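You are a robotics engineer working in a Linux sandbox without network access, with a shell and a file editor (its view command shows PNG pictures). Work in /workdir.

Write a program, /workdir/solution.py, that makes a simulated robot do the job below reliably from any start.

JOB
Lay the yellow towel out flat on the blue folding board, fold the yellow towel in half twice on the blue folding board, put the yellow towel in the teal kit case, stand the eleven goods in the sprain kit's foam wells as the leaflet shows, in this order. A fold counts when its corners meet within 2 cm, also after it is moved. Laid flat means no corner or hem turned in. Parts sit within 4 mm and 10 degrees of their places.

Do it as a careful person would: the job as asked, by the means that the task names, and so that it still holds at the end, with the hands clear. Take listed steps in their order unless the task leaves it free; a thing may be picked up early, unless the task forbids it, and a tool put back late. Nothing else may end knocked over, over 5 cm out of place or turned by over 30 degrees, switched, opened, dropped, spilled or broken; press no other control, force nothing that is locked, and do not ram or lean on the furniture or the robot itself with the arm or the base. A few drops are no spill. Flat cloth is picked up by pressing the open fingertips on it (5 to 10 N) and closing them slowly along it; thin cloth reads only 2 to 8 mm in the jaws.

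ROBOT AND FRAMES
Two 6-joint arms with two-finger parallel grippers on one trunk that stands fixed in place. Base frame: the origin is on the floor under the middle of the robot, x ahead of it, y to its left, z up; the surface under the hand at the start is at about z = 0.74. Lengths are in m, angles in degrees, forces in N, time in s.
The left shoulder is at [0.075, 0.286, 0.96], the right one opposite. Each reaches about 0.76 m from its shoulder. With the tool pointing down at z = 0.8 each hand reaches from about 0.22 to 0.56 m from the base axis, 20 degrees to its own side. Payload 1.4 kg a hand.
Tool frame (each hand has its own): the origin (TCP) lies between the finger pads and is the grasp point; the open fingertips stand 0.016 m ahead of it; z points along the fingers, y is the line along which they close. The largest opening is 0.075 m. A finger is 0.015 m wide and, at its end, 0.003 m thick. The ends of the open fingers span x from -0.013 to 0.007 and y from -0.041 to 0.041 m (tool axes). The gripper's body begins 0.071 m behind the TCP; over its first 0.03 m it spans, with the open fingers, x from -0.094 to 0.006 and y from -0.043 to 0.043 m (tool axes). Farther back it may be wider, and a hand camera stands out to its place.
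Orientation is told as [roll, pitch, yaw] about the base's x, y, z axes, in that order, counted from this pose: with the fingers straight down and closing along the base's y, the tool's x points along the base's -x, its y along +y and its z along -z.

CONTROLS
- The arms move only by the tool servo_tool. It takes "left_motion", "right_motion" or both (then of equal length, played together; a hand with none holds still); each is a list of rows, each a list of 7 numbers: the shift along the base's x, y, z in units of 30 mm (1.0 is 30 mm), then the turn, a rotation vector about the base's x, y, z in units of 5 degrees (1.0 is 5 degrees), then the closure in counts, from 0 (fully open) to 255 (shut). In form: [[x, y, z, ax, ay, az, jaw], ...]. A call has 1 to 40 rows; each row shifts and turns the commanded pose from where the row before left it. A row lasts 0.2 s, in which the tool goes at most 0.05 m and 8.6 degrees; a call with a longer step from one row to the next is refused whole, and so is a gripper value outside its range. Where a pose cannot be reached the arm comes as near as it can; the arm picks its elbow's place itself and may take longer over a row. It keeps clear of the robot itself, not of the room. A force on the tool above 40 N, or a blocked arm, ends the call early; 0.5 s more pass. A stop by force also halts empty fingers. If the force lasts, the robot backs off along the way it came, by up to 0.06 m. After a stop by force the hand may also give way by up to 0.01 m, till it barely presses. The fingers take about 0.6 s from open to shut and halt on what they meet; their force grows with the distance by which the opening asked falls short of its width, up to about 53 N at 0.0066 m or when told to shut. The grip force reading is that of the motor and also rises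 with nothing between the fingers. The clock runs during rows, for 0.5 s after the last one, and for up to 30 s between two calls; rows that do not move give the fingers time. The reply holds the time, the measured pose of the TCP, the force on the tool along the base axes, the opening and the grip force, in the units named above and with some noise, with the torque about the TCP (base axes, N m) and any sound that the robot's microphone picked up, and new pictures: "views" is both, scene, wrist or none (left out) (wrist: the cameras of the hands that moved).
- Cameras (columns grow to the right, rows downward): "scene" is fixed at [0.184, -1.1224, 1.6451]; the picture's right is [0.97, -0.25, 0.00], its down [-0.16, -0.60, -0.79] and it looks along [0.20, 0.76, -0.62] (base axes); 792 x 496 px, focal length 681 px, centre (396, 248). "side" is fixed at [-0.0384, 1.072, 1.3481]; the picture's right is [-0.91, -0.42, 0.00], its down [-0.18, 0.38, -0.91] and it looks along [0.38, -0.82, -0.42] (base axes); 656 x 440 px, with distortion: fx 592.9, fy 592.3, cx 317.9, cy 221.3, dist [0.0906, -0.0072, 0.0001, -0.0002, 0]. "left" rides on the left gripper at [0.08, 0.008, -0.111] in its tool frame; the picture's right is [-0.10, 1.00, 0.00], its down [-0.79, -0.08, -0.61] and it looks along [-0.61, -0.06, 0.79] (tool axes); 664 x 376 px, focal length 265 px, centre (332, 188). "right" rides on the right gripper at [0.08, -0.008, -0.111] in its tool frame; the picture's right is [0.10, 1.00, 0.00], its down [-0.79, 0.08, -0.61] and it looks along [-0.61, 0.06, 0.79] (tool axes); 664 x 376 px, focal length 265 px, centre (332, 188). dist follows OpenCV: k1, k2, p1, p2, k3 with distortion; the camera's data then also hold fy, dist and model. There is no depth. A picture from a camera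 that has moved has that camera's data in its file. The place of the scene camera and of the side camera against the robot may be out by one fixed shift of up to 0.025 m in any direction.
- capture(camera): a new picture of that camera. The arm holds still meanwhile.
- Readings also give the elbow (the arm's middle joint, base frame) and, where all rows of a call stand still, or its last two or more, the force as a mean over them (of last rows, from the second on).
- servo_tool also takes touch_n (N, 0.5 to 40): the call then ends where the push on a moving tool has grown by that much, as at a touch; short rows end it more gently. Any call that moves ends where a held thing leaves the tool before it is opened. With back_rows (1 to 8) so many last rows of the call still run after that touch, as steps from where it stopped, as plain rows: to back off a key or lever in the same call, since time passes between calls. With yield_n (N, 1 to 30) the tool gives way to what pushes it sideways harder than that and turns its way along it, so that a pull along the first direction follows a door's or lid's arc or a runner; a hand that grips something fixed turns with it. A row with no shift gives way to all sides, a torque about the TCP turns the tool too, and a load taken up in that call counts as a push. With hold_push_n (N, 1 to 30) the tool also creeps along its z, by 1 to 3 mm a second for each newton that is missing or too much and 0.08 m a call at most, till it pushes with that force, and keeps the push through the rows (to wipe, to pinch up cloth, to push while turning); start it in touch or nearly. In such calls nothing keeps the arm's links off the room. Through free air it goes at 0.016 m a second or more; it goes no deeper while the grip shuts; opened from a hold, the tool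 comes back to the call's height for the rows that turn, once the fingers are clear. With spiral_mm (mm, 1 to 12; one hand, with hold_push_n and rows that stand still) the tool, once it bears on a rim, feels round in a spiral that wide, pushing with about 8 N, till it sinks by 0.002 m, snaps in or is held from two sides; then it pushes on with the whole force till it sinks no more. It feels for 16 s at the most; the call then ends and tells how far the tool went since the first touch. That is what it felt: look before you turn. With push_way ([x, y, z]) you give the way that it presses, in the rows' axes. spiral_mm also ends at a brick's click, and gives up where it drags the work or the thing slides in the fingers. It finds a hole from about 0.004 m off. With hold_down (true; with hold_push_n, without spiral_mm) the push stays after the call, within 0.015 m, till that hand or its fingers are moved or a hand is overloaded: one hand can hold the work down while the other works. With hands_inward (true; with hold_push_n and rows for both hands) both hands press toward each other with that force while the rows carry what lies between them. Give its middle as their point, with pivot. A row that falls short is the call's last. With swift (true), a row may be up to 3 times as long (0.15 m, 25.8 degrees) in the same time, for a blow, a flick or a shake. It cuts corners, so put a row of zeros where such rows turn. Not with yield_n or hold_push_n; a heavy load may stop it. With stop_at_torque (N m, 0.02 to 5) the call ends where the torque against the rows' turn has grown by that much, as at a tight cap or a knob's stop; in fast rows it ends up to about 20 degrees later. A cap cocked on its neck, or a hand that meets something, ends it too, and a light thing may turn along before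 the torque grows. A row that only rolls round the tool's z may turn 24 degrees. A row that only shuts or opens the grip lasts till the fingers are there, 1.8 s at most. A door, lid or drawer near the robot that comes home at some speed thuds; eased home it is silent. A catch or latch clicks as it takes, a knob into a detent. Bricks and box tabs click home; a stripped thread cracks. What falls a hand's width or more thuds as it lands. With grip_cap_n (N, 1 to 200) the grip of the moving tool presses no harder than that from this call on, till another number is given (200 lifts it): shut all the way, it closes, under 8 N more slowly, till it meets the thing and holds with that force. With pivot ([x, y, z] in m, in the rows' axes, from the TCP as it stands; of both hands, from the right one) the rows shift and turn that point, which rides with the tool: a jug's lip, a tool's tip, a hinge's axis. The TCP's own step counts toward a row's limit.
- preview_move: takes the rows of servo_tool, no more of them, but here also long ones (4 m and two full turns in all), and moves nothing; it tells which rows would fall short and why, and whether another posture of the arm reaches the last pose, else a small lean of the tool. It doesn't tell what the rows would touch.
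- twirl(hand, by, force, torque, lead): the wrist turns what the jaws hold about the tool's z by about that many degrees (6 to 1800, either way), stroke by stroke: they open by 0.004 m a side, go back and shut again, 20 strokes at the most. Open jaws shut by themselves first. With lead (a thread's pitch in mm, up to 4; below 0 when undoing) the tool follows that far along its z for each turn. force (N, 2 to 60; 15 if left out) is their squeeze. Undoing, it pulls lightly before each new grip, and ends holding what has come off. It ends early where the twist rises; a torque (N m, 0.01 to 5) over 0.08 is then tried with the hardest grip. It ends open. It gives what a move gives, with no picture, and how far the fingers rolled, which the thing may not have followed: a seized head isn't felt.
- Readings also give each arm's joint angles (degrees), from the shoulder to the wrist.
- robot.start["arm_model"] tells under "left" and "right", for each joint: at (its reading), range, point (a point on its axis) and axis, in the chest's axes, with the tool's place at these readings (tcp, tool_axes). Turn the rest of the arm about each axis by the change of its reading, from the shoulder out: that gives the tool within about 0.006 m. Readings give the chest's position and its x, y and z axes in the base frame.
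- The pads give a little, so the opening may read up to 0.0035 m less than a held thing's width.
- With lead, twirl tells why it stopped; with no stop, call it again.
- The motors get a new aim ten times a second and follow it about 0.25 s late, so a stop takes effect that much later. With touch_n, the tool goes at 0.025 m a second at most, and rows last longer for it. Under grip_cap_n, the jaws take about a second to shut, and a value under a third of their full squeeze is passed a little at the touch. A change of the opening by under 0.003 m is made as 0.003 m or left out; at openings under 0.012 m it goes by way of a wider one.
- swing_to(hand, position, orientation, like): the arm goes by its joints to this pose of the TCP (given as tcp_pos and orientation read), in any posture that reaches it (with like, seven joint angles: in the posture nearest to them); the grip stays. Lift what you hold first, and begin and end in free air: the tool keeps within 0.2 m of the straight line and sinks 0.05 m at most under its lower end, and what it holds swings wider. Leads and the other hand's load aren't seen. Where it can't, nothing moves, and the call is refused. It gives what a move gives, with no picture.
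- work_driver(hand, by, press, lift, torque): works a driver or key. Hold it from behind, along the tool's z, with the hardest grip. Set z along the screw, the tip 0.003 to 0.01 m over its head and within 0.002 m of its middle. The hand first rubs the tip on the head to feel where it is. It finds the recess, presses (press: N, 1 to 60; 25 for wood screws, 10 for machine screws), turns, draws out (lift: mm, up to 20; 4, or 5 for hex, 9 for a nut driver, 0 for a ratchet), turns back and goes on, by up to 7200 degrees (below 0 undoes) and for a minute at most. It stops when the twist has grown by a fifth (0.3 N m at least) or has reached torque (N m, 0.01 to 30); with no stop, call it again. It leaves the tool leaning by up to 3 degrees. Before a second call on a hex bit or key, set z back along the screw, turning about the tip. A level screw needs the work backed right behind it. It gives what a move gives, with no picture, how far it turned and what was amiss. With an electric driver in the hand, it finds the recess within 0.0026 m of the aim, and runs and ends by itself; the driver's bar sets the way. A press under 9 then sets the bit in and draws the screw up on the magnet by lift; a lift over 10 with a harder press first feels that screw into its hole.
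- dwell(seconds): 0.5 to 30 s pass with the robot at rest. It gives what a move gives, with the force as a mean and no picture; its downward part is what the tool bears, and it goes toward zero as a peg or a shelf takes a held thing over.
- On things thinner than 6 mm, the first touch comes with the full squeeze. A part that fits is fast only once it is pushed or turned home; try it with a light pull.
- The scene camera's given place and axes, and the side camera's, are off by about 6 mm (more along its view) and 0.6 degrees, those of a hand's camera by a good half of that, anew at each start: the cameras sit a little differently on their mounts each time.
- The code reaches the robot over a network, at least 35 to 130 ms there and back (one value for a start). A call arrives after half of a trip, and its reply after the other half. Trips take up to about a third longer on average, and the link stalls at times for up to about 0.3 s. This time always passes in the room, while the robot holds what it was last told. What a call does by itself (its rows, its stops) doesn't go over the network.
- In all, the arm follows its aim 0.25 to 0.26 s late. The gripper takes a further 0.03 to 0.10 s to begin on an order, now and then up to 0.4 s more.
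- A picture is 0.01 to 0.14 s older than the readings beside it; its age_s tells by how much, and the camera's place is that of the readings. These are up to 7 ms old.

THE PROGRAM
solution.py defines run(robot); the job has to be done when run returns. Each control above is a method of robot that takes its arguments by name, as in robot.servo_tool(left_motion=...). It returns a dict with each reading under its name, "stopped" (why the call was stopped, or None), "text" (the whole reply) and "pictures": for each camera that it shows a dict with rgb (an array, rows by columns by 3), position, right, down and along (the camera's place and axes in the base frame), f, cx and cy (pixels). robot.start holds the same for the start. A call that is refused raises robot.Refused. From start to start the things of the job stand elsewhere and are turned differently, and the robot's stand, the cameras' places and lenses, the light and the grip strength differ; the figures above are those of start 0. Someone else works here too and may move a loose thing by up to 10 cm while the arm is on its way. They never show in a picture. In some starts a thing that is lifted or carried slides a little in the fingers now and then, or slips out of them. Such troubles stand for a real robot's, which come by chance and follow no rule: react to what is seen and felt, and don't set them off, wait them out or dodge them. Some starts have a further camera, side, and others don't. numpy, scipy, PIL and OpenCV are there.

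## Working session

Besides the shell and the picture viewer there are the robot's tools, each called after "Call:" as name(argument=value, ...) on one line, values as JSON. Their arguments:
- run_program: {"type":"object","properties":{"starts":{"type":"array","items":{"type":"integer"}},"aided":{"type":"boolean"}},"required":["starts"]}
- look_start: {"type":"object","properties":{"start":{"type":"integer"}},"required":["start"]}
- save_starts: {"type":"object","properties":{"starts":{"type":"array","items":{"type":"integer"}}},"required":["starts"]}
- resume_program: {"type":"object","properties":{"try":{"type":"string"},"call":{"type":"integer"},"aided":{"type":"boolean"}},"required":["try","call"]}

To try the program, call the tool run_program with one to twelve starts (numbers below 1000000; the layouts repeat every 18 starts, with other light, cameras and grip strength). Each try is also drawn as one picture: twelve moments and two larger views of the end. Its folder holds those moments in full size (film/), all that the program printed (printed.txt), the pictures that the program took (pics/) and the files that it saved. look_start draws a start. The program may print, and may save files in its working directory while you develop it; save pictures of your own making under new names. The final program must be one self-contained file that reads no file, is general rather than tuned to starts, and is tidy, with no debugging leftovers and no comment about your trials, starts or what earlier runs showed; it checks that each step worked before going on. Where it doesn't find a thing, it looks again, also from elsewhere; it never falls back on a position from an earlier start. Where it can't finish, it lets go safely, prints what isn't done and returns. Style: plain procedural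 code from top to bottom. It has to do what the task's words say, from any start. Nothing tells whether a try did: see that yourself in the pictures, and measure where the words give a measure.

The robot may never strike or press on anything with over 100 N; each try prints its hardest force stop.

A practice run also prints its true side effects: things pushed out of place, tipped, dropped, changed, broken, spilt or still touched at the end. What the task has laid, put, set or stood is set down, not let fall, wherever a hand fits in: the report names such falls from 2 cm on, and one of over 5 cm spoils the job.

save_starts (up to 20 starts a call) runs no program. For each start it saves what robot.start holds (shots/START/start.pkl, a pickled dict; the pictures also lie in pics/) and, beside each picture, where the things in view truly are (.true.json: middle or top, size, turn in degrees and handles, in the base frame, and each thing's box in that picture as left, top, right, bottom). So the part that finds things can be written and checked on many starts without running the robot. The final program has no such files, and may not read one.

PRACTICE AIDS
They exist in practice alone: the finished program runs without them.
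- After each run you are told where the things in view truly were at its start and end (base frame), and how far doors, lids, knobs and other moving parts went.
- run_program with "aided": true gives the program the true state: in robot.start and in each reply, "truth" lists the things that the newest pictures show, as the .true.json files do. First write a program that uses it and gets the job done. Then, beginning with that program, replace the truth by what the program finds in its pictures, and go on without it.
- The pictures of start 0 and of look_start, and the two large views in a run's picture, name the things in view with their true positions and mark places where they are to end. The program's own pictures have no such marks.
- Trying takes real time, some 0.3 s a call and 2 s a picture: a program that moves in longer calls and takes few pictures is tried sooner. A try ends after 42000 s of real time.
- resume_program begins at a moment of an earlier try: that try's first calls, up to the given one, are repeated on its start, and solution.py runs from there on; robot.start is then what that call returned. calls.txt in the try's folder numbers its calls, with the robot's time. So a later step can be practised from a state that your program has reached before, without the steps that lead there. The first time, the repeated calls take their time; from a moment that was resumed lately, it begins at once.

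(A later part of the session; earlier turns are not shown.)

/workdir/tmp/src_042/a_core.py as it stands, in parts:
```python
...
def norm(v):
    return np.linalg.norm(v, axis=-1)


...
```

```bash
cd /workdir
cat > tmp/judge043.py <<'E'
import numpy as np
W={'b':[(.135,.0795),(.135,.0265)],'c':[(.135,-.0265)],'j':[(.135,-.0787)],'r':[(.076,.0795),(.076,.0265)],'x':[(.076,-.0177)],'v':[(.0911,-.0568),(.0911,-.0878),(.0611,-.0568),(.0611,-.0878)]}
R={
136:("458 76 753 455 84 747 464 65 763 460 80 759","453 7 -92","590 81 588 28 586 -25 584 -78 528 30 529 84 528 -14 541 -85 512 -53 543 -54 511 -84",-92),
137:("335 32 752 348 28 761 343 12 774 330 30 747","324 -33 -92","460 -12 460 42 458 -65 455 -118 402 43 400 -10 398 -52 383 -93 381 -123 413 -92 411 -123",88),
138:("423 -20 747 421 -7 752 421 -14 758 418 -18 769","415 -88 -95","556 -21 551 -74 547 -128 543 -180 498 -17 493 -70 488 -113 500 -153 468 -182 471 -151 497 -183",85),
139:("432 -29 758 432 -34 765 424 -28 747 417 -33 756","434 -100 -85","562 -9 567 -62 572 -114 575 -168 501 -14 506 -67 511 -110 530 -149 533 -181 502 -183 500 -152",95),
140:("472 27 764 466 22 753 464 16 747 462 17 766","458 -49 -100","604 7 595 -46 586 -99 576 -150 536 -36 545 16 529 -79 509 -116 504 -147 532 -150 539 -121",80),
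141:("371 26 747 367 38 752 376 33 755 372 35 767","368 -37 -89","501 44 502 -8 504 -63 504 -113 444 -11 443 43 444 -53 460 -92 461 -123 430 -94 432 -125",-89),
142:("394 -13 755 399 -25 764 371 -20 747 379 -18 754","388 -91 -92","524 -15 522 -69 522 -121 521 -172 465 -15 464 -68 462 -110 476 -181 447 -182 476 -150 447 -151",-92),
143:("389 74 748 379 67 771 386 80 768 387 68 754","403 -4 -89","538 24 537 77 539 -30 540 -83 479 23 478 76 479 -20 496 -90 465 -61 466 -91 495 -60",90),
144:("461 -100 773 451 -94 747 451 -89 754 457 -85 759","448 -154 -90","584 -74 582 -126 584 -181 582 -231 523 -126 522 -74 524 -170 509 -211 540 -241 509 -241 540 -210",-89),
145:("386 -43 767 382 -32 758 385 -34 753 386 -34 747","390 -111 -83","520 -69 514 -16 528 -123 534 -175 463 -77 456 -26 468 -121 458 -162 461 -192 487 -157 490 -188",97),
146:("444 82 767 444 83 752 443 78 747 445 70 770","437 9 -95","578 77 573 24 569 -29 566 -82 520 80 515 29 511 -15 492 -84 523 -55 520 -86 494 -53",85),
147:("311 103 747 319 90 767 314 103 766 309 105 755","319 25 -89","453 55 452 106 454 1 456 -53 392 105 394 51 395 9 383 -63 411 -30 382 -31 412 -61",-89)}
n=lambda s:np.array(s.split(),float)
for s,(c,k,g,y) in R.items():
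    c3=n(c).reshape(4,3);c=c3[:,:2];k=n(k);g=n(g).reshape(11,2);a=np.radians(k[2]+90);L=(g-k[:2])@np.array([[np.cos(a),-np.sin(a)],[np.sin(a),np.cos(a)]])
    e=[np.linalg.norm(np.array(W[t])*1000-p,axis=1).min() for t,p in zip('bbcjrrxvvvv',L)]
    print(s,'corners xy %.1f'%np.linalg.norm(c[:,None]-c,axis=2).max(),'3d %.1f'%np.linalg.norm(c3[:,None]-c3,axis=2).max(),'worst good %.1f mm'%max(e),'box turn %d'%((y-k[2]+90)%180-90))
E
python3 tmp/judge043.py; for d in runs/043_start*; do echo "$d printed=$(wc -c < $d/printed.txt)"; cat $d/printed.txt; done; wc -l src/*
```

```text
136 corners xy 21.0 3d 26.4 worst good 2.7 mm box turn 0
137 corners xy 22.2 3d 35.0 worst good 2.0 mm box turn 0
138 corners xy 13.2 3d 22.6 worst good 1.9 mm box turn 0
139 corners xy 15.5 3d 20.6 worst good 1.8 mm box turn 0
140 corners xy 14.1 3d 21.8 worst good 1.7 mm box turn 0
141 corners xy 12.6 3d 22.0 worst good 1.9 mm box turn 0
142 corners xy 28.4 3d 33.1 worst good 2.5 mm box turn 0
143 corners xy 14.8 3d 26.0 worst good 2.7 mm box turn -1
144 corners xy 15.5 3d 28.5 worst good 2.1 mm box turn 1
145 corners xy 11.7 3d 21.9 worst good 3.2 mm box turn 0
146 corners xy 13.0 3d 24.4 worst good 1.8 mm box turn 0
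147 corners xy 18.0 3d 25.2 worst good 1.9 mm box turn 0
runs/043_start136 printed=0
runs/043_start137 printed=0
runs/043_start138 printed=0
runs/043_start139 printed=0
runs/043_start140 printed=0
runs/043_start141 printed=0
runs/043_start142 printed=0
runs/043_start143 printed=0
runs/043_start144 printed=0
runs/043_start145 printed=0
runs/043_start146 printed=0
runs/043_start147 printed=0
   265 src/a_core.py
   461 src/b_sight.py
   364 src/c_move.py
   193 src/d_cloth_sight.py
   455 src/e_towel.py
   272 src/f_goods_sight.py
   498 src/g_goods.py
    39 src/h_run.py
  2547 total
```

```bash
cd /workdir && cat src/e_towel.py
```

```text
# ------------------------------------------------------------------------------------ handling the towel

BESIDE, PINCHED, TOWEL_TIME = 0.017, 0.031, 4500

# How to pick the towel up as it lies: toward which end, how far within it, how widely, and at an edge or from above.
PICKS = {
    "heap": ((0, 0), 0.028, 0.037, 0),
    "bundle": ((0, -0.4), 0.012, 0.037, 1),
    "folded": ((0.3, 0.3), 0.04, 0.03, 0),
}


def cloth_grip(hand, point, inward, width, depth, layers, turns=(-10, 10), heading=None, other=None):
    """How to pinch the cloth at some depth within a point; the outer finger dips beside an edge of so many layers."""
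    dip = np.arcsin((0.001 + 0.0025 * layers) / width) if layers else 0.0
    turns, sides, tilts = combinations(np.linspace(*turns, 9) * DEG, [1, -1], np.arange(-40, 60, 2.5) * DEG)
    headings = inward + turns + sides * np.pi / 2
    axes = rot_z(headings) @ rot_x(-sides * dip) @ attitude(0, tilts)
    middles = at_height(point + depth * direction(inward + turns), BOARD_Z + 0.003 * max(layers, 1))
    cost = 2 * turns ** 2 + (tilts - 8 * DEG) ** 2 + (0 if heading is None else 0.2 * wrap(headings - heading) ** 2)
    pose, cost = easiest(hand, middles, axes, cost, width, S.q[OTHER[hand]] if other is None else other)
    inner = np.sign(pose[1][:2, 1] @ direction(inward))
    return SimpleNamespace(pose=pose, cost=cost, width=width, layers=layers, pin=FINGERTIPS + [0, inner * width / 2, 0],
                           inward=at_height(inner * pose[1][:2, 1], 0.0))


def corner_grips(choices):
    """How to pinch corners, each chosen with one of its two hems and a heading for the hand."""
    grips = {}
    for hand in sorted(choices, reverse=True):
        corner, hem, heading = choices[hand]
        other = OTHER[hand]
        if other in choices:
            posture = joints_for(other, grips[other].pose if grips else rest_pose(other))
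        else:
            posture = S.q[other]
        inward = heading_of(corner.hems[hem]) + (np.pi / 2, -np.pi / 2)[hem]
        grips[hand] = cloth_grip(hand, corner.point + BESIDE * corner.hems[hem], inward, 0.039, 0.0125, 1,
                                 ((-45, 10), (-10, 45))[hem], heading, posture)
        grips[hand].corner = corner.point
    return grips


def cost_of(grips):
    return sum(grip.cost for grip in grips.values())


def holds_cloth(hand):
    return 0.001 < opening(hand) < 0.04


def hover(grips):
    for hand in sorted(grips):
        if not np.isfinite(cost_of(grips)) or not travel(hand, shifted(grips[hand].pose, 0.075 * UP), grips[hand].width):
            raise Missed("the cloth is out of reach")


def press_and_close(grips):
    """Press the open fingertips on the cloth and close them slowly; notes in each grip where it took hold.

    At an edge the hand moves inward as it closes, so that the inner finger pins the cloth where it lies.
    """
    glide({hand: [shifted(grip.pose, 0.035 * UP), shifted(grip.pose, 0.001 * UP)] for hand, grip in grips.items()},
          [0.025, 0.015], {hand: grip.width for hand, grip in grips.items()}, free=False)
    if "out of reach" in S.reply["text"]:
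        raise Missed("the cloth is out of reach")
    bear_down(grips, 6)
    paths, widths, pushes = {}, {}, {}
    for hand, grip in grips.items():
        grip.spot = (tool_pose(hand)[0] + tool_pose(hand)[1] @ grip.pin)[:2]
        widths[hand] = np.linspace(opening(hand), 0, int(grip.width / 0.0048))
        slides = (opening(hand) - np.maximum(widths[hand] - 0.003, 0.0035 * grip.layers)) / 2 * (grip.layers > 0)
        paths[hand] = S.q[hand] + np.outer(slides, turns_for(hand, grip.inward))
        pushes[hand] = 1.5 * grip.inward - 6 * UP
    if not follow(paths, widths, pushes=pushes, hold_push_n=7, push_way=[0, 0, -1]):
        work_jaws({hand: np.zeros(2) for hand in grips}, free=False)
    for hand, grip in grips.items():
        grip.shut, grip.tip, grip.heading = tool_pose(hand), tip_of(hand), heading_now(hand)


def pinch(grips):
    """Take hold of the cloth and lift it a little; a hand that closes on nothing tries again farther in."""
    if not np.isfinite(cost_of(grips)):
        raise Missed("the cloth is out of reach")
    empty = grips
    for _ in range(3):
        press_and_close(empty)
        empty = {hand: grip for hand, grip in empty.items() if not holds_cloth(hand)}
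        for grip in empty.values():
            grip.pose = shifted(grip.pose, 0.007 * grip.inward)
        if not empty:
            break
    else:
        raise Missed("the fingers closed on nothing")
    lifts = {}
    for hand, grip in grips.items():
        slack = 0.004 * unit(tip_of(OTHER[hand]) - tip_of(hand)) * (S.jaw[OTHER[hand]] == 0)
        lifts[hand] = [shifted(grip.shut, slack + at_height(0.6 * (grip.spot - grip.tip[:2]), 0.035))]
    carry_cloth(lifts, 0.015)


def carry_cloth(plans, stride):
    """Move the hands through their poses, making sure that they keep hold of the cloth."""
    done = pursue(paths_through(plans, stride))
    if not all(holds_cloth(hand) for hand in plans):
        raise Missed("the towel slipped")
    if not done:
        raise Missed("the arm was stopped")


def pinch_corners(choices):
    """Pinch corners after a close look at them; gives the grips."""
    hover(corner_grips(choices))
    seen = {hand: corner_in(look(hand), choice[0]) for hand, choice in choices.items()}
    if any(seen[hand] is None and choices[hand][0].clean for hand in choices):
        raise Missed("the corner is not where it was")
    for hand, (corner, *_) in choices.items():
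        if seen[hand]:
            corner.point, corner.hems = seen[hand].point, (seen[hand] if seen[hand].clean else corner).hems
    grips = corner_grips(choices)
    pinch(grips)
    return grips


def lead(ways, stride=0.03):
    """Lead the fingertips of one hand or both, with the cloth, through stops; gives their last poses."""
    plans = {}
    for hand, stops in ways.items():
        plans[hand], costs = zip(*[pose_for_tip(hand, *stop) for stop in stops])
        if not np.isfinite(costs).all():
            raise Missed("the towel's way is out of reach")
    carry_cloth(plans, stride)
    return {hand: poses[-1] for hand, poses in plans.items()}


def let_go(hands, sweep=(0, 0)):
    """Open the fingers and draw them off the cloth, sweeping its hem outward."""
    away = at_height(sweep, 0.0)
    steps = np.array([(0, 0, 0.008), (0.05, 0.001, 0.016), (0.12, 0.002, 0.024), (0.2, 0.004, 0.032),
                      (0.3, 0.006, 0.04), (0.5, 0.006, 0.04), (0.75, 0.007, 0.04), (0.95, 0.012, 0.04),
                      (1, 0.028, 0.04), (0.9, 0.05, 0.04), (0.7, 0.075, 0.04), (0.6, 0.09, 0.04)])
    paths = {hand: [joints_for(hand, shifted(tool_pose(hand), share * away + (z + slant * width / 2) * UP))
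                    for share, z, width in steps]
             for hand in hands for slant in [max(abs(np.sin(roll_now(hand))) - 0.1, 0)]}
    pursue(paths, {hand: np.clip(opening(hand), 0.004, 0.03) + steps[:, 2] for hand in hands})


def give_up_grips():
    """Set down on the board whatever the hands still hold of the towel."""
    tips = {hand: tip_of(hand) for hand in HANDS if S.jaw[hand] == 0 and holds_cloth(hand)}
    if not tips:
        return
    middle, plans = np.mean(list(tips.values()), 0), {}
    room = BOARD_HALF - (0.1 if middle[2] > BOARD_Z + 0.06 else 0.02)
    shift = np.clip(middle[:2], S.x[BOARD][:2] - room, S.x[BOARD][:2] + room) - middle[:2]
    for hand, tip in tips.items():
        stops = [pose_for_tip(hand, at_height(tip[:2] + shift, z), heading_now(hand)) for z in (tip[2], BOARD_Z + 0.025)]
        plans[hand] = [pose if np.isfinite(cost) else tool_pose(hand) for pose, cost in stops]
    glide(plans, 0.025)
    let_go(tips)


def lay_out(ends, headings, way, length, drag, low=0.022, tilt=10 * DEG):
    """Let the cloth hang from the hands, then draw it along `way` over the board till they are at their ends."""
    ways = {}
    for hand, end in ends.items():
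        stops = [(length + drag - 0.04, length + 0.03), (length + drag, length + 0.03),
                 (length + drag - 0.025, length), (0.045, low + 0.025), (0, low)]
        ways[hand] = [(at_height(end - back * direction(way), BOARD_Z + z), headings[hand], 0,
                       tilt if hand == "right" else 10 * DEG) for back, z in stops]
        first = 0.75 * tip_of(hand) + 0.25 * ways[hand][0][0]
        ways[hand].insert(0, (at_height(first, BOARD_Z + 0.55 * length), heading_now(hand)))
    return lead(ways, [0.03, 0.035, 0.015, 0.015, 0.025, 0.02])


# --------------------------------------------------------------------------------- laying the towel flat

def on_board(points, margin):
    return outside_box(to_frame(S.x[BOARD], points), BOARD_HALF).max() < margin


def near_right(depth):
    """Where the near right corner of a towel of this depth lies best for both arms."""
    near, right = S.x[BOARD][:2] - BOARD_HALF
    return np.array([np.clip(0.266, near + 0.018, near + 2 * BOARD_HALF[0] - depth - 0.011),
                     np.clip(0.14, right + 0.02, right + 0.04)])


def lay_sheet(span, hem, headings):
    """Lay the towel, held beside the ends of a hem this long, from the near side of the board to the far side."""
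    depth = TOWEL_SIDES[int(hem < TOWEL_SIDES.mean() - 0.004)]
    end = near_right(depth) + [depth - PINCHED, (TOWEL_SIDES.sum() - depth - span) / 2 + 0.01]
    settle(lay_out({"right": end, "left": end + [0, span - 0.006]}, headings, 0, depth - PINCHED, 0.04), 0.004)
    let_go(HANDS, (0.03, 0))


def pick_up(shape):
    """Pinch the towel with the left hand: a little way along a hem from a corner, or at the very end of a bundle."""
    middle, (toward, inset, width, layers) = shape.outline.mean(0), PICKS[S.lies]
    away, turn = shape.outline - middle, 30 if layers else 80
    scores = norm(away) + 0.02 * unit(away) @ direction(2.4 * S.picks) + away @ toward
    start = outermost(shape, scores)
    spots = [point + inset * unit(middle - point) for point in [start.point, *shape.outline[np.argsort(-scores)[::10]]]]
    if S.lies == "folded" or S.lies == "heap" and start.clean:
        spots[:0] = [start.point + 0.07 * start.hems[i] + (inset - 0.004) * start.hems[1 - i]
                     for i in np.roll((0, 1), S.picks)]
    S.lies, S.picks = "heap", S.picks + 1
    for spot in spots + [middle]:
        local = to_frame(S.x[CASE], spot)
        if outside_box(local, CASE_HALF) > 0.035 or outside_box(local - BAY_MIDDLE, BAY_HALF) < -0.035:
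            grips = {"left": cloth_grip("left", spot, heading_of(middle - spot), width, 0, layers, (-turn, turn), 0)}
            if np.isfinite(cost_of(grips)):
                hover(grips)
                seen = towel_shape(shape.views + [look("left")])
                if seen is None or seen.spread < 0.75 * shape.spread:
                    raise Missed("the towel has been moved")
                return pinch(grips)
    raise Missed("the towel is out of reach")


def draw_tail():
    """Draw the towel out over the board with the left hand so that a corner trails; gives a choice for pinching that."""
    line, length, height = near_right(0.2) + [0.085, 0.035], 0.335, 0.385
    for _ in range(2):
        park("right")
        lay_out({"left": line + [0, length]}, {"left": 0}, np.pi / 2, height, 0.06)
        held = tip_of("left")[:2]
        shape = survey_towel("right", patch(line + [0, 0.04], 0.1), wanted=lambda points: points[:, 1] < line[1] + 0.14)
        tail = outermost(shape, norm(shape.outline - held))
        length = norm(tail.point - held) - 0.015
        height = length + 0.035
        if length < 0.235:
            S.lies = "bundle"
            raise Missed("the towel hangs too short")
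        choice = min(({"right": (tail, hem, None)} for hem in (0, 1)), key=lambda each: cost_of(corner_grips(each)))
        if cost_of(corner_grips(choice)) < 3:
            break
    return choice


def unfurl(shape):
    """Get from a heap to two neighbouring corners: the one that trails, and the one that hangs lowest beside it."""
    pick_up(shape)
    span = norm(pinch_corners(draw_tail())["right"].spot - tip_of("left")[:2])
    end = near_right(0.2) + [0.02, 0.025]
    lay_out({"right": end, "left": end + [0, span - 0.004]}, {"right": 30 * DEG, "left": 0}, np.pi, 0.22, 0.05,
            0.016, 35 * DEG)
    let_go(["left"])
    shape = survey_towel("left", patch(end + [0.17, span / 2], 0.12), wanted=lambda points: points[:, 0] > end[0] + 0.1)
    apex = outermost(shape, shape.outline[:, 0])
    grip = pinch_corners({"left": (apex, 1, heading_of(apex.hems[1]) + np.pi)})["left"]
    span = np.clip(norm(grip.spot - tip_of("right")[:2]), *TOWEL_SIDES - 0.05)
    lay_sheet(span, span + 0.035, {"right": 10 * DEG, "left": 90 * DEG})


def hems_of(shape):
    """The pairs of corners with a hem between them, and their flaws; of a well spread towel also the rough sides."""
    corners = [corner for corner in corners_of(shape) if corner.clean]
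    hems = [(a, b, 0) for a, b in zip(corners, corners[1:] + corners[:1])
            if TOWEL_SIDES[0] - 0.035 < norm(a.point - b.point) < TOWEL_SIDES[1] + 0.012 and bulge(shape, a, b) < 0.025]
    for i in range(4 * int(shape.spread > 0.7)):
        ends = [four_corners(shape)[j] for j in (i - 1, i)]
        side, flaws = ends[1].point - ends[0].point, bulge(shape, *ends) / 0.02 + sum(not end.clean for end in ends)
        for end, along, hem in zip(ends, (unit(side), -unit(side)), (0, 1)):
            if not end.clean:
                end.point = end.point + along * np.clip(0.6 * (norm(side) - 0.23), 0, 0.035)
                end.hems[hem] = along
        if 0.19 < norm(side) < TOWEL_SIDES[1] + 0.02 and flaws < 4:
            hems.append((*ends, 2 + flaws))
    return hems


def best_hem(shape):
    """The hem that the hands can best take, as a choice of corner for each hand."""
    best, choice = np.inf, None
    for a, b, flaws in hems_of(shape):
        for pair in ({"left": (a, 0), "right": (b, 1)}, {"left": (b, 1), "right": (a, 0)}):
            way = heading_of(pair["left"][0].point - pair["right"][0].point)
            if abs(wrap(way - np.pi / 2)) < 105 * DEG:
                pair = {hand: (*pair[hand], way) for hand in HANDS}
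                cost = cost_of(corner_grips(pair)) + wrap(way - np.pi / 2) ** 2 + flaws
                if cost < best:
                    best, choice = cost, pair
    return choice


def spread_out(shape):
    """Bring the towel nearer to lying flat: lay it anew by one of its hems if one shows, else unfurl it."""
    choice = best_hem(shape) if shape.spread > 0.6 and S.relaid < (8 if shape.spread > 0.93 else 3) else None
    S.relaid = S.relaid + 1 if choice else 0
    if choice:
        left, right = map(pinch_corners(choice).get, HANDS)
        lay_sheet(norm(left.spot - right.spot), norm(left.corner - right.corner), dict.fromkeys(HANDS, np.pi / 2))
    else:
        unfurl(shape)
    return patch(near_right(0.285) + 0.14, 0.15)


def near_corners(corners):
    way = heading_of(corners[3].point - corners[0].point)
    return {"right": (corners[0], 1, way), "left": (corners[3], 0, way)}


def ready_to_fold(shape):
    """Whether the towel lies flat, on the board, and where the hands can fold it."""
    corners = four_corners(shape)
    points = np.array([corner.point for corner in corners])
    far_end = at_height(points[1] + [-PINCHED, BESIDE], BOARD_Z + 0.014)
    return (lies_flat(shape) and on_board(points, 0.007) and abs(heading_of(points[1] - points[0])) < 20 * DEG
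            and cost_of(corner_grips(near_corners(corners))) < 3 and pose_for_tip("right", far_end, np.pi / 2)[1] < 2)


# ------------------------------------------------------------------------------------- folding the towel

def bow(grips, goals, layers, offsets, shares, heights):
    """Lead pinched corners along part of the bow over to their goals; gives the hands' last poses."""
    way = heading_of(sum(goals[hand].point - grip.corner for hand, grip in grips.items()))
    starts = {hand: grip.spot for hand, grip in grips.items()}
    ends = {hand: from_frame(np.r_[goals[hand].point, way],
                             to_frame(np.r_[grip.corner, way], grip.spot) * [-1, 1] + offsets[hand])
            for hand, grip in grips.items()}
    if len(grips) == 2:
        excess = max(norm(ends["left"] - ends["right"]) - norm(starts["left"] - starts["right"]) + 0.003, 0)
        for hand in HANDS:
            starts[hand] = starts[hand] - SIDE[hand] * 0.004 * direction(way + np.pi / 2)
            ends[hand] = ends[hand] - SIDE[hand] * excess / 2 * direction(way + np.pi / 2)
    high = np.mean([norm(ends[hand] - starts[hand]) for hand in grips]) / 2 + 0.007 * layers - 0.009
    ways = {}
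    for hand, grip in grips.items():
        turn = np.clip(2 * wrap(way - np.pi / 2 - grip.heading, np.pi), -0.4, 0.4)
        ways[hand] = [(at_height(starts[hand] + share * (ends[hand] - starts[hand]),
                                 BOARD_Z + max(height * high, 0.016 + 0.009 * layers)), grip.heading + share * turn)
                      for share, height in zip(shares, heights)]
    return lead(ways, 0.02)


def follow_goals(goals, way, layers, sideways):
    """Move goals to where the hands' cameras see those corners now: along the way, and some of them sideways too."""
    for hand, goal in goals.items():
        frame = np.r_[goal.point, way]
        shift = to_frame(frame, (corner_in(look(hand), goal, layers, 0.035) or goal).point) * [1, hand in sideways]
        goal.point = from_frame(frame, shift * (0.75 if norm(shift) < 0.008 else 1))


def flip(grips, goals, layers, offsets):
    """Carry the pinched corners over and lay them on their goals, each with an offset onward and to the left."""
    way = heading_of(sum(goals[hand].point - grip.corner for hand, grip in grips.items()))
    bow(grips, goals, layers, offsets, (0.15, 0.32, 0.52), (0.55, 0.85, 1))
    follow_goals(goals, way, layers, ["left"])
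    poses = bow(grips, goals, layers, offsets, (0.7, 0.87, 0.96, 1), (0.88, 0.58, 0.36, 0))
    if layers > 1:
        follow_goals(goals, way, layers, [])
        poses = bow(grips, goals, layers, offsets, [1], [0])
    settle(poses, 0.002)
    carry_cloth({hand: [shifted(pose, -0.011 * UP)] for hand, pose in poses.items()}, 0.006)
    let_go(grips, (0.035 * layers - 0.005) * direction(way))


def first_fold(shape):
    """Fold the near hem onto the far one, with a hand beside each corner."""
    corners = four_corners(shape)
    sides = sides_of(corners)
    S.size = TOWEL_SIDES if sides[0] + sides[2] < sides[1] + sides[3] else TOWEL_SIDES[::-1]
    flip(pinch_corners(near_corners(corners)), {"right": corners[1], "left": corners[2]}, 1,
         {"right": (-0.0175, 0.014), "left": (0.0015, 0.013)})
    S.covered = {1: corners[1].point - [0.007, 0.004], 2: corners[2].point + [0.004, -0.001]}
    return patch(shape.outline.mean(0) + [0.07, 0], (0.08, 0.16))


def pinch_right_side(shape, beside, layers, width):
    """Pinch all layers on the right side, some way from the far corner; gives the towel's shape and the grip."""
    for close_look in (True, False):
        far = np.r_[outer_corner(shape, 1).point, long_way(shape)]
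        local = to_frame(far, shape.outline)
        edge = from_frame(far, (local[np.abs(local[:, 1] - beside) < 0.012, 0].min(initial=0.02), beside))
        grip = cloth_grip("left", edge, far[2], width, width / 2 - 0.001 - 0.001 * layers, layers)
        if close_look:
            hover({"left": grip})
            before, shape = shape, towel_shape(shape.views + [look("left")], layers)
            if shape is None or shape.spread < 0.8 * before.spread:
                raise Missed("the towel has been moved")
    grip.corner = far[:2]
    pinch({"left": grip})
    if opening("left") < 0.0058:
        carry_cloth({"left": [shifted(grip.shut, at_height(grip.spot - grip.tip[:2], 0.008))]}, 0.015)
        let_go(["left"], -0.06 * grip.inward)
        raise Missed("the fingers did not take all layers")
    return shape, grip


def second_fold(shape):
    """Fold the strip's right end onto its left end."""
    shape, grip = pinch_right_side(shape, 0.052, 2, 0.052)
    goal = outer_corner(shape, 2)
    flip({"left": grip}, {"left": goal}, 2, {"left": (-0.0055, -0.0055)})
    S.covered = {2: from_frame(np.r_[goal.point, goal.axis], (-0.002, -0.009))}
    return patch(shape.outline.mean(0) + [0, 0.07], 0.085)


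def put_in_case(shape):
    """Take the folded towel by the middle of its crease and draw it over the rim into the case's bay."""
    find_case("right")
    park("right")
    shape, grip = pinch_right_side(shape, S.size[0] / 4, 4, 0.058)
    lying = np.r_[shape.outline.mean(0), long_way(shape) - np.pi / 2]
    spot = to_frame(lying, grip.spot) - [0, 0.012]
    for stops in ([(0.2, 0.045)], [(0.13, 0.06), (0.07, 0.055), (0.02, 0.04), (0, 0.028)]):
        look("scene")
        bay = np.r_[from_frame(S.x[CASE], BAY_MIDDLE), S.x[CASE][2]]
        lead({"left": [(at_height(from_frame(bay, spot + [0, back]), BOARD_Z + z), grip.heading + bay[2] - lying[2])
                       for back, z in stops]}, 0.017)
    let_go(["left"], -0.015 * direction(bay[2] + np.pi / 2))
    return patch(bay[:2], 0.1)


def time_spent():
    """What share of the time allowed for the towel has gone by."""
    return (S.reply["clock"] - S.begun) / TOWEL_TIME


def has_reached(stage, shape):
    """Whether the towel lies flat (0), folded once (1), folded twice (2), or so folded in the case (3)."""
    if stage < 1:
        return stage < 0 or ready_to_fold(shape)
    layers, corners, gap = ((2, (2, 1), 0.019), (4, [2], 0.018), (4, [2], 0.016))[stage - 1]
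    in_bay = outside_box(to_frame(S.x[CASE], shape.outline) - BAY_MIDDLE, BAY_HALF).max() < 0.003
    return (folded_as(shape, S.size / [2, layers / 2], 0.022) and not rumpled(shape, layers)
            and (in_bay if stage == 3 else on_board(shape.outline, 0.015))
            and all(corner_gap(shape, index, layers) < gap + 0.003 * time_spent() for index in corners))


def pack_towel():
    """Look at the towel and take the next step with it, starting over where a step has gone wrong."""
    S.picks, S.relaid, S.lies, S.covered, S.begun = 1, 0, "heap", {}, S.reply["clock"]
    stages, layers, points = [-1], 1, patch(near_right(0.285) + 0.14, 0.15)
    while time_spent() < 1:
        park("right")
        shape = survey_towel("left", points, layers)
        hoped = [stages[-1] + 1] + [stages[-1]] * (len(set(stages[-3:])) > 1) + [-1]
        stage = next(each for each in hoped if has_reached(each, shape))
        if stage == 3:
            return
        if stage < 0 and layers > 1:
            S.lies = "folded"
        stages.append(stage)
        S.covered = {}
        try:
            points = (spread_out, first_fold, second_fold, put_in_case)[stage + 1](shape)
            layers = (1, 2, 4, 4)[stage + 1]
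        except Missed:
            give_up_grips()
            points, layers = patch(shape.outline.mean(0), 0.14), (1, 1, 2, 4)[stage + 1]
    raise Stuck("the towel does not come to lie neatly")
```

```bash
cd /workdir && cat src/d_cloth_sight.py src/h_run.py; cat replay.py; cat dev_stub.py
```

```text
# -------------------------------------------------------------------------------------- seeing the towel

TOWEL_SIDES, MAP_STEP = np.array([0.278, 0.298]), 0.0015


def towel_shape(views, layers=1):
    """The towel's outline as points 2 mm apart, anticlockwise, and which of them were clearly seen."""
    grid = level_grid(S.x[BOARD] - [0, 0.1, 0], BOARD_HALF + [0.1, 0.2], MAP_STEP)
    towel, ground, sure = np.zeros((3,) + grid.shape[:2], bool)
    for view in views:
        free = np.zeros(grid.shape[:2], bool)
        for z in (BOARD_Z, BOARD_Z + min(0.007 * layers - 0.0035, 0.02)):
            uv = project(view, at_height(grid, z))
            seen, yellow = in_sight(view, uv), sample(view.yellow, uv) > 0.45
            towel |= seen & yellow
            free |= seen & ~yellow & (sample(grow(view.blue | view.teal | view.pale, 2), uv) > 0.5)
        ground |= free
        sure |= free & (sight_error(view.pose[0], at_height(grid, BOARD_Z)) < 0.007)
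    patches = ndimage.label(grow(grow(towel & ~ground, -2), 2))[0]
    sizes = np.bincount(patches.ravel(), minlength=2)[1:]
    if sizes.max() * MAP_STEP ** 2 < 0.02 * TOWEL_SIDES.prod():
        return None
    mask = ndimage.binary_fill_holes(towel & ~ground & grow(patches == sizes.argmax() + 1, 4))
    cells = max(cv2.findContours(mask.astype(np.uint8), cv2.RETR_EXTERNAL, cv2.CHAIN_APPROX_NONE)[0], key=len)[:, 0]
    line = ndimage.gaussian_filter1d(grid[cells[:, 1], cells[:, 0]], 1, axis=0, mode="wrap")
    run = np.r_[0, np.cumsum(norm(np.diff(line, axis=0)))]
    even = np.arange(0, run[-1], 0.002)
    clear = grow(sure, 3)[cells[:, 1], cells[:, 0]]
    return SimpleNamespace(outline=np.c_[np.interp(even, run, line[:, 0]), np.interp(even, run, line[:, 1])],
                           clear=np.interp(even, run, clear) > 0.5,
                           spread=mask.sum() * MAP_STEP ** 2 / TOWEL_SIDES.prod(), views=views)


def cross(a, b):
    return a[..., 0] * b[..., 1] - a[..., 1] * b[..., 0]


def corner_at(shape, index):
    """The outline at an index as a corner: its point, its two hems, and whether it is a clean right angle."""
    tip, middles, hems, waves = shape.outline[index], [], [], []
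    for side in (1, -1):
        points = np.take(shape.outline, index + side * np.arange(4, 21), 0, mode="wrap")
        middles.append(points.mean(0))
        hems.append(unit(points[9:].mean(0) - points[:8].mean(0)))
        waves.append(np.abs(cross(points - middles[-1], hems[-1])).max())
    meeting = middles[0] + hems[0] * cross(middles[1] - middles[0], hems[1]) / max(cross(*hems), 1e-3)
    sharp = norm(meeting - tip) < 0.008 and cross(*hems) > np.cos(20 * DEG)
    clean = sharp and max(waves) < 0.003 and np.take(shape.clear, index + np.arange(-12, 13), mode="wrap").all()
    return SimpleNamespace(point=meeting if sharp else tip, hems=hems, index=index, sharp=sharp, clean=clean)


def corners_of(shape):
    """Every clearly seen place where the outline bends sharply outward."""
    ahead, behind = (np.roll(shape.outline, count, 0) - shape.outline for count in (-10, 10))
    bend = np.pi - (heading_of(behind) - heading_of(ahead)) % (2 * np.pi)
    peaks = (bend == ndimage.maximum_filter1d(bend, 21, mode="wrap")) & (bend > 35 * DEG) & shape.clear
    return [corner_at(shape, index) for index in np.flatnonzero(peaks)]


def outermost(shape, scores):
    """The corner of the outline that scores highest, clean ones being preferred."""
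    best = np.where(shape.clear, scores, scores - 1).argmax()
    rivals = [c for c in corners_of(shape) if scores[c.index] > scores[best] - (0.025 if c.clean else 0.008)]
    return max(rivals, key=lambda c: scores[c.index] + 0.02 * c.clean, default=corner_at(shape, best))


def bulge(shape, a, b):
    """How far the outline strays from the straight line on its way from one corner to the next."""
    points = np.roll(shape.outline, -a.index, 0)[:(b.index - a.index) % len(shape.outline) + 1]
    return np.abs(cross(points - a.point, unit(b.point - a.point))).max()


def four_corners(shape):
    """The outline's near right, far right, far left and near left corners."""
    yaw = wrap(cv2.minAreaRect(shape.outline.astype(np.float32))[2] * DEG, np.pi / 2)
    return [outermost(shape, shape.outline @ direction(yaw + turn * DEG)) for turn in (-135, -45, 45, 135)]


def sides_of(corners):
    points = np.array([corner.point for corner in corners])
    return norm(np.roll(points, -1, 0) - points)


def lies_flat(shape):
    corners = four_corners(shape)
    missing = min((np.tile(order, 2) - sides_of(corners) for order in (TOWEL_SIDES, TOWEL_SIDES[::-1])), key=norm)
    flaw = max(missing.max() / 0.018, *(bulge(shape, corners[i - 1], corners[i]) / 0.012 for i in range(4)))
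    return shape.spread > 0.93 and all(flaw < 1 if c.clean else c.sharp and flaw < 0.7 for c in corners)


def long_way(shape):
    """The heading from the middle of the towel's right side to that of its left side."""
    corners = four_corners(shape)
    return heading_of(corners[2].point + corners[3].point - corners[0].point - corners[1].point)


def squared(shape, point, axis):
    """The corner near a point where the outermost hems of several layers would meet, given the heading of one."""
    frame = np.r_[point, axis]
    local = to_frame(frame, shape.outline[norm(shape.outline - point) < 0.025])
    return SimpleNamespace(point=from_frame(frame, local.max(0)), axis=axis)


def outer_corner(shape, index):
    """One of the four corners of a folded towel, taken round all its layers."""
    return squared(shape, four_corners(shape)[index].point, long_way(shape) + (index + 1) * np.pi / 2)


def folded_as(shape, size, slack):
    """Whether the outline is a full rectangle that is about this deep and this long."""
    extent = np.ptp(to_frame(np.array([0, 0, long_way(shape) - np.pi / 2]), shape.outline), axis=0)
    return ((extent - size < slack).all() and (extent - size > -0.02).all()
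            and shape.spread * TOWEL_SIDES.prod() > 0.8 * extent.prod())


def top_of(layers):
    return BOARD_Z + 0.006 * layers - 0.003


def rumpled(shape, layers):
    """Whether sharp shadows show well within a folded towel's outline."""
    frame = np.r_[shape.outline.mean(0), long_way(shape)]
    grid = from_frame(frame, level_grid((0, 0), np.ptp(to_frame(frame, shape.outline), axis=0) / 2 - 0.035, 0.002))
    for view in shape.views:
        uv = project(view, at_height(grid, top_of(layers)))
        light = cv2.GaussianBlur(np.log(sample(view.shade[..., :2].sum(2), uv)), (0, 0), 0.8)
        if ((np.hypot(*np.gradient(light)) > 0.05) & grow(in_sight(view, uv), -3)).sum() > 80:
            return True
    return False


def top_corner(view, corner, layers):
    """Where the top layer's hems meet, in the frame of a folded towel's outer corner; None if they do not show.

    A single hem that shows well within the outline counts as such a place too.
    """
    grid = level_grid((-0.035, -0.035), 0.05, 0.001)
    uv = project(view, at_height(from_frame(np.r_[corner.point, corner.axis], grid), top_of(layers)))
    light = sample(view.shade[..., :2].sum(2), uv) * (sample(view.yellow, uv) > 0.5)
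    light /= np.median(light[light > 0]) if light.any() else 1
    along, hems = np.arange(2, 35), np.zeros((2,) + light.shape, np.float32)
    for side in (0, 1):
        fall = np.clip(np.roll(light, 1, side) - np.roll(light, -1, side), -0.12, 0.12) * grow(in_sight(view, uv), -2)
        for slope in np.linspace(-0.3, 0.3, 9):
            line = np.zeros((71, 71), np.float32)
            line[35 + np.round(slope * along).astype(int), 35 - along] = 1 / len(along)
            hems[side] = np.maximum(hems[side], ndimage.correlate(fall, line.T if side else line, mode="constant"))
    within = [outside_box(grid - middle, half) < 0 for middle, half in
              (((-0.053, -0.015), (0.027, 0.015)), ((-0.015, -0.053), (0.015, 0.027)))]
    meetings = grid[(hems.min(0) > 0.066) & (hems.sum(0) == ndimage.maximum_filter(hems.sum(0), 5))
                    | ((hems > 0.085) & within).any(0)]
    return meetings[meetings.sum(1).argmin()] if len(meetings) else None


def survey_towel(hand, points, layers=1, wanted=None):
    """Look at some points, then from elsewhere until the wanted part of the towel's outline is clear."""
    views, tried = [], []
    for _ in range(6):
        views.append(look_at(hand, at_height(points, BOARD_Z), BOARD_Z + 0.13, tried))
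        shape = towel_shape(views, layers)
        if shape is None:
            points = patch(S.x[BOARD][:2] + [0, (0, -0.3, 0.15)[len(views) % 3]], 0.18)
            continue
        unclear = ~shape.clear & (wanted(shape.outline) if wanted else True)
        if unclear.sum() < 5:
            break
        points = np.vstack([shape.outline[unclear][::4] + 0.015 * direction(a * np.pi / 2) for a in range(4)])
    if shape is None:
        raise Stuck("the towel is not to be seen")
    return shape


def corner_in(view, corner, layers=1, within=0.03):
    """A corner as a picture shows it, or None where it shows none near its place."""
    shape = towel_shape([view], layers)
    found = [c for c in corners_of(shape) if norm(c.point - corner.point) < within] if shape else []
    seen = min(found, key=lambda c: norm(c.point - corner.point), default=None)
    return squared(shape, seen.point, corner.axis) if seen and layers > 1 else seen


def corner_gap(shape, index, layers):
    """How far apart a close look shows the layers at a corner; the lowest counts where it was seen before the fold."""
    corner, tried = outer_corner(shape, index), []
    for _ in range(3):
        view = look_at("left", at_height(patch(corner.point, 0.04), top_of(layers)), BOARD_Z + 0.085, tried)
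        corner = corner_in(view, corner, layers) or corner
        top = top_corner(view, corner, layers)
        if top is not None:
            lowest = to_frame(np.r_[corner.point, corner.axis], S.covered[index]) if index in S.covered else top
            return max(norm(top), norm(lowest), norm(lowest - top) - 0.004)
    return np.inf


# ----------------------------------------------------------------------------------------------- the job

def find_board_and_case():
    """Begin with the first pictures, or else with new ones for which the hands have moved aside."""
    try:
        begin_calibration(S.robot.start["pictures"])
    except Stuck:
        for hand in HANDS:
            travel(hand, rest_pose(hand), OPEN)
        take_readings(S.robot.dwell(seconds=1))
        begin_calibration({camera: S.robot.capture(camera=camera)["pictures"][camera] for camera in PART})


def clear_hands():
    """Set down whatever is still held, and take both hands out of the way."""
    if S.held:
        with suppress(Missed):
            set_down()
    else:
        give_up_grips()
    if S.goods:
        cross_over(rest_pose("right"), OPEN)
    for hand in HANDS:
        park(hand)


def run(robot):
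    set_up(robot)
    undone = ["folding the towel and putting it in the case", "standing the goods in their wells"]
    try:
        find_board_and_case()
        for step in (pack_towel, stand_goods):
            step()
            undone.pop(0)
    except (Stuck, robot.Refused) as trouble:
        print(f"Not done: {' and '.join(undone)} ({trouble}).")
    clear_hands()
"""dev: replay the pictures of a clean run (pics/*.png + json) through the calibration"""
import sys;sys.path.insert(0,'/workdir')
exec(open('/workdir/lib.py').read())
import pickle,json,glob
np.set_printoptions(precision=3,suppress=True,linewidth=220)
def boot(s):
    rb=SimpleNamespace(start=pickle.load(open(f'/workdir/shots/{s}/start.pkl','rb')));set_up(rb);begin_calibration(rb.start['pictures']);S.reply=dict(S.reply)
    S.missed,S.failed,S.looked_from,S.handled=[],[],[],True
def pics(r,s): return sorted(f for f in glob.glob(f'/workdir/runs/{r}_start{s}/pics/*.png') if '/000_' not in f)
def view_of(f,width=.0699):
    cam=f.split('_')[-1][:-4];p=json.load(open(f[:-3]+'json'));p['rgb']=cv2.imread(f)[...,::-1]
    if cam in HANDS: S.reply[cam+'_gripper_width']=width
    v=make_view(cam,p)
    if cam in HANDS: S.q[cam]=v.q
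    locate(v)
    if cam in HANDS: S.slack[cam]=v.slack[:6]
    return v
def mm(v): return (np.asarray(v)*1000).round().astype(int).tolist()
import sys,os;sys.path.insert(0,'/workdir')
for f in ('lib','devlib','towdev','gooddev'): exec(open('/workdir/%s.py'%f).read())
job=run
def run(robot):
    try: job(Rec(robot));P('\nDONE')
    except Exception: P(traceback.format_exc()[-500:])
```

Call:
save_starts(starts=[136,137,138,139,140,141,142,143,144,145,146,147])

```text
shots/136: start.pkl, pics/000_scene.true.json, pics/000_right.true.json, pics/000_left.true.json, pics/000_side.true.json
shots/137: start.pkl, pics/000_scene.true.json, pics/000_right.true.json, pics/000_left.true.json, pics/000_side.true.json
shots/138: start.pkl, pics/000_scene.true.json, pics/000_right.true.json, pics/000_left.true.json, pics/000_side.true.json
shots/139: start.pkl, pics/000_scene.true.json, pics/000_right.true.json, pics/000_left.true.json, pics/000_side.true.json
shots/140: start.pkl, pics/000_scene.true.json, pics/000_right.true.json, pics/000_left.true.json, pics/000_side.true.json
shots/141: start.pkl, pics/000_scene.true.json, pics/000_right.true.json, pics/000_left.true.json, pics/000_side.true.json
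shots/142: start.pkl, pics/000_scene.true.json, pics/000_right.true.json, pics/000_left.true.json, pics/000_side.true.json
shots/143: start.pkl, pics/000_scene.true.json, pics/000_right.true.json, pics/000_left.true.json, pics/000_side.true.json
shots/144: start.pkl, pics/000_scene.true.json, pics/000_right.true.json, pics/000_left.true.json, pics/000_side.true.json
shots/145: start.pkl, pics/000_scene.true.json, pics/000_right.true.json, pics/000_left.true.json, pics/000_side.true.json
shots/146: start.pkl, pics/000_scene.true.json, pics/000_right.true.json, pics/000_left.true.json, pics/000_side.true.json
shots/147: start.pkl, pics/000_scene.true.json, pics/000_right.true.json, pics/000_left.true.json, pics/000_side.true.json
```

```bash
cd /workdir && ls shots | tr '\n' ' '; echo; ls runs/043_start142/pics | grep png | tr '\n' ' ' | cut -c1-3000; echo; cat lib.py | head; cat tile.py; nproc; free -g
```

```text
0 1 10 1000 1001 1002 1003 1004 1005 1006 1007 1008 1009 101 1010 1011 1012 1013 1014 1015 1016 1017 1018 1019 1020 1021 1022 1023 1024 1025 1026 1027 1028 1029 103 1030 1031 1032 1033 1034 1035 1036 1037 1038 1039 1040 1041 1042 1043 1044 1045 1046 1047 1048 1049 1050 1051 1052 1053 1054 1055 1056 1057 1058 1059 1060 1061 1062 1063 1064 1065 1066 1067 1068 1069 107 1070 1071 1072 1073 1074 1075 1076 1077 1078 1079 11 12 13 136 137 138 139 14 140 141 142 143 144 145 146 147 15 16 17 2 200 201 202 203 204 205 206 207 208 209 210 211 212 213 214 215 216 217 218 219 3 4 5 6 7 8 9 
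000_left.png 000_right.png 000_scene.png 000_side.png 004_left.png 006_left.png 009_left.png 020_right.png 022_right.png 025_right.png 037_left.png 039_left.png 056_left.png 058_left.png 061_left.png 065_left.png 066_right.png 079_left.png 081_left.png 083_left.png 087_right.png 088_left.png 095_right.png 096_left.png 107_left.png 109_left.png 111_left.png 114_left.png 121_left.png 123_left.png 130_left.png 132_left.png 134_left.png 136_right.png 140_left.png 145_scene.png 147_scene.png 151_left.png 153_left.png 156_left.png 159_right.png 161_right.png 163_right.png 166_right.png 168_right.png 173_right.png 179_right.png 184_right.png 186_right.png 192_right.png 195_right.png 201_right.png 203_right.png 209_right.png 213_right.png 218_right.png 220_right.png 226_right.png 230_right.png 233_right.png 237_right.png 242_right.png 244_right.png 250_right.png 253_right.png 258_right.png 260_right.png 266_right.png 269_right.png 274_right.png 277_right.png 282_right.png 285_right.png 290_right.png 292_right.png 295_right.png 300_right.png 304_right.png 309_right.png 312_right.png 317_right.png 323_right.png 328_right.png 331_right.png 336_right.png 339_right.png 344_right.png 346_right.png 352_right.png 358_right.png 363_right.png 365_right.png 

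import glob
SRC=''.join(open(f).read() for f in sorted(glob.glob('/workdir/src/[a-y]_*.py')))
open('/workdir/tmp/all.py','w').write(SRC)
exec(compile(SRC,'/workdir/tmp/all.py','exec'))
import os,sys
if '/runs/' not in os.getcwd() and os.path.exists('/workdir/tmp/a.png'): os.remove('/workdir/tmp/a.png')
import sys,glob
from PIL import Image,ImageDraw
def tile(files,cols=3,scale=1.0,out='/workdir/tmp/a.png'):
    ims=[Image.open(f).convert('RGB') if isinstance(f,str) else Image.fromarray(f) for f in files]
    w=int(max(i.width for i in ims)*scale);h=int(max(i.height for i in ims)*scale)
    W=Image.new('RGB',(w*cols,h*((len(ims)+cols-1)//cols)))
    for k,(f,i) in enumerate(zip(files,ims)):
        s=min(w/i.width,h/i.height)
        i=i.resize((int(i.width*s),int(i.height*s)),Image.LANCZOS)
        ImageDraw.Draw(i).text((2,2),f.split('/')[-1] if isinstance(f,str) else str(k),fill=(255,0,0))
        W.paste(i,((k%cols)*w,(k//cols)*h))
    W.save(out)
if __name__=='__main__':
    tile(sys.argv[3:],int(sys.argv[1]),float(sys.argv[2]))
2
               total        used        free      shared  buff/cache   available
Mem:               3           0           3           0           0           3
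Swap:              0           0           0
```

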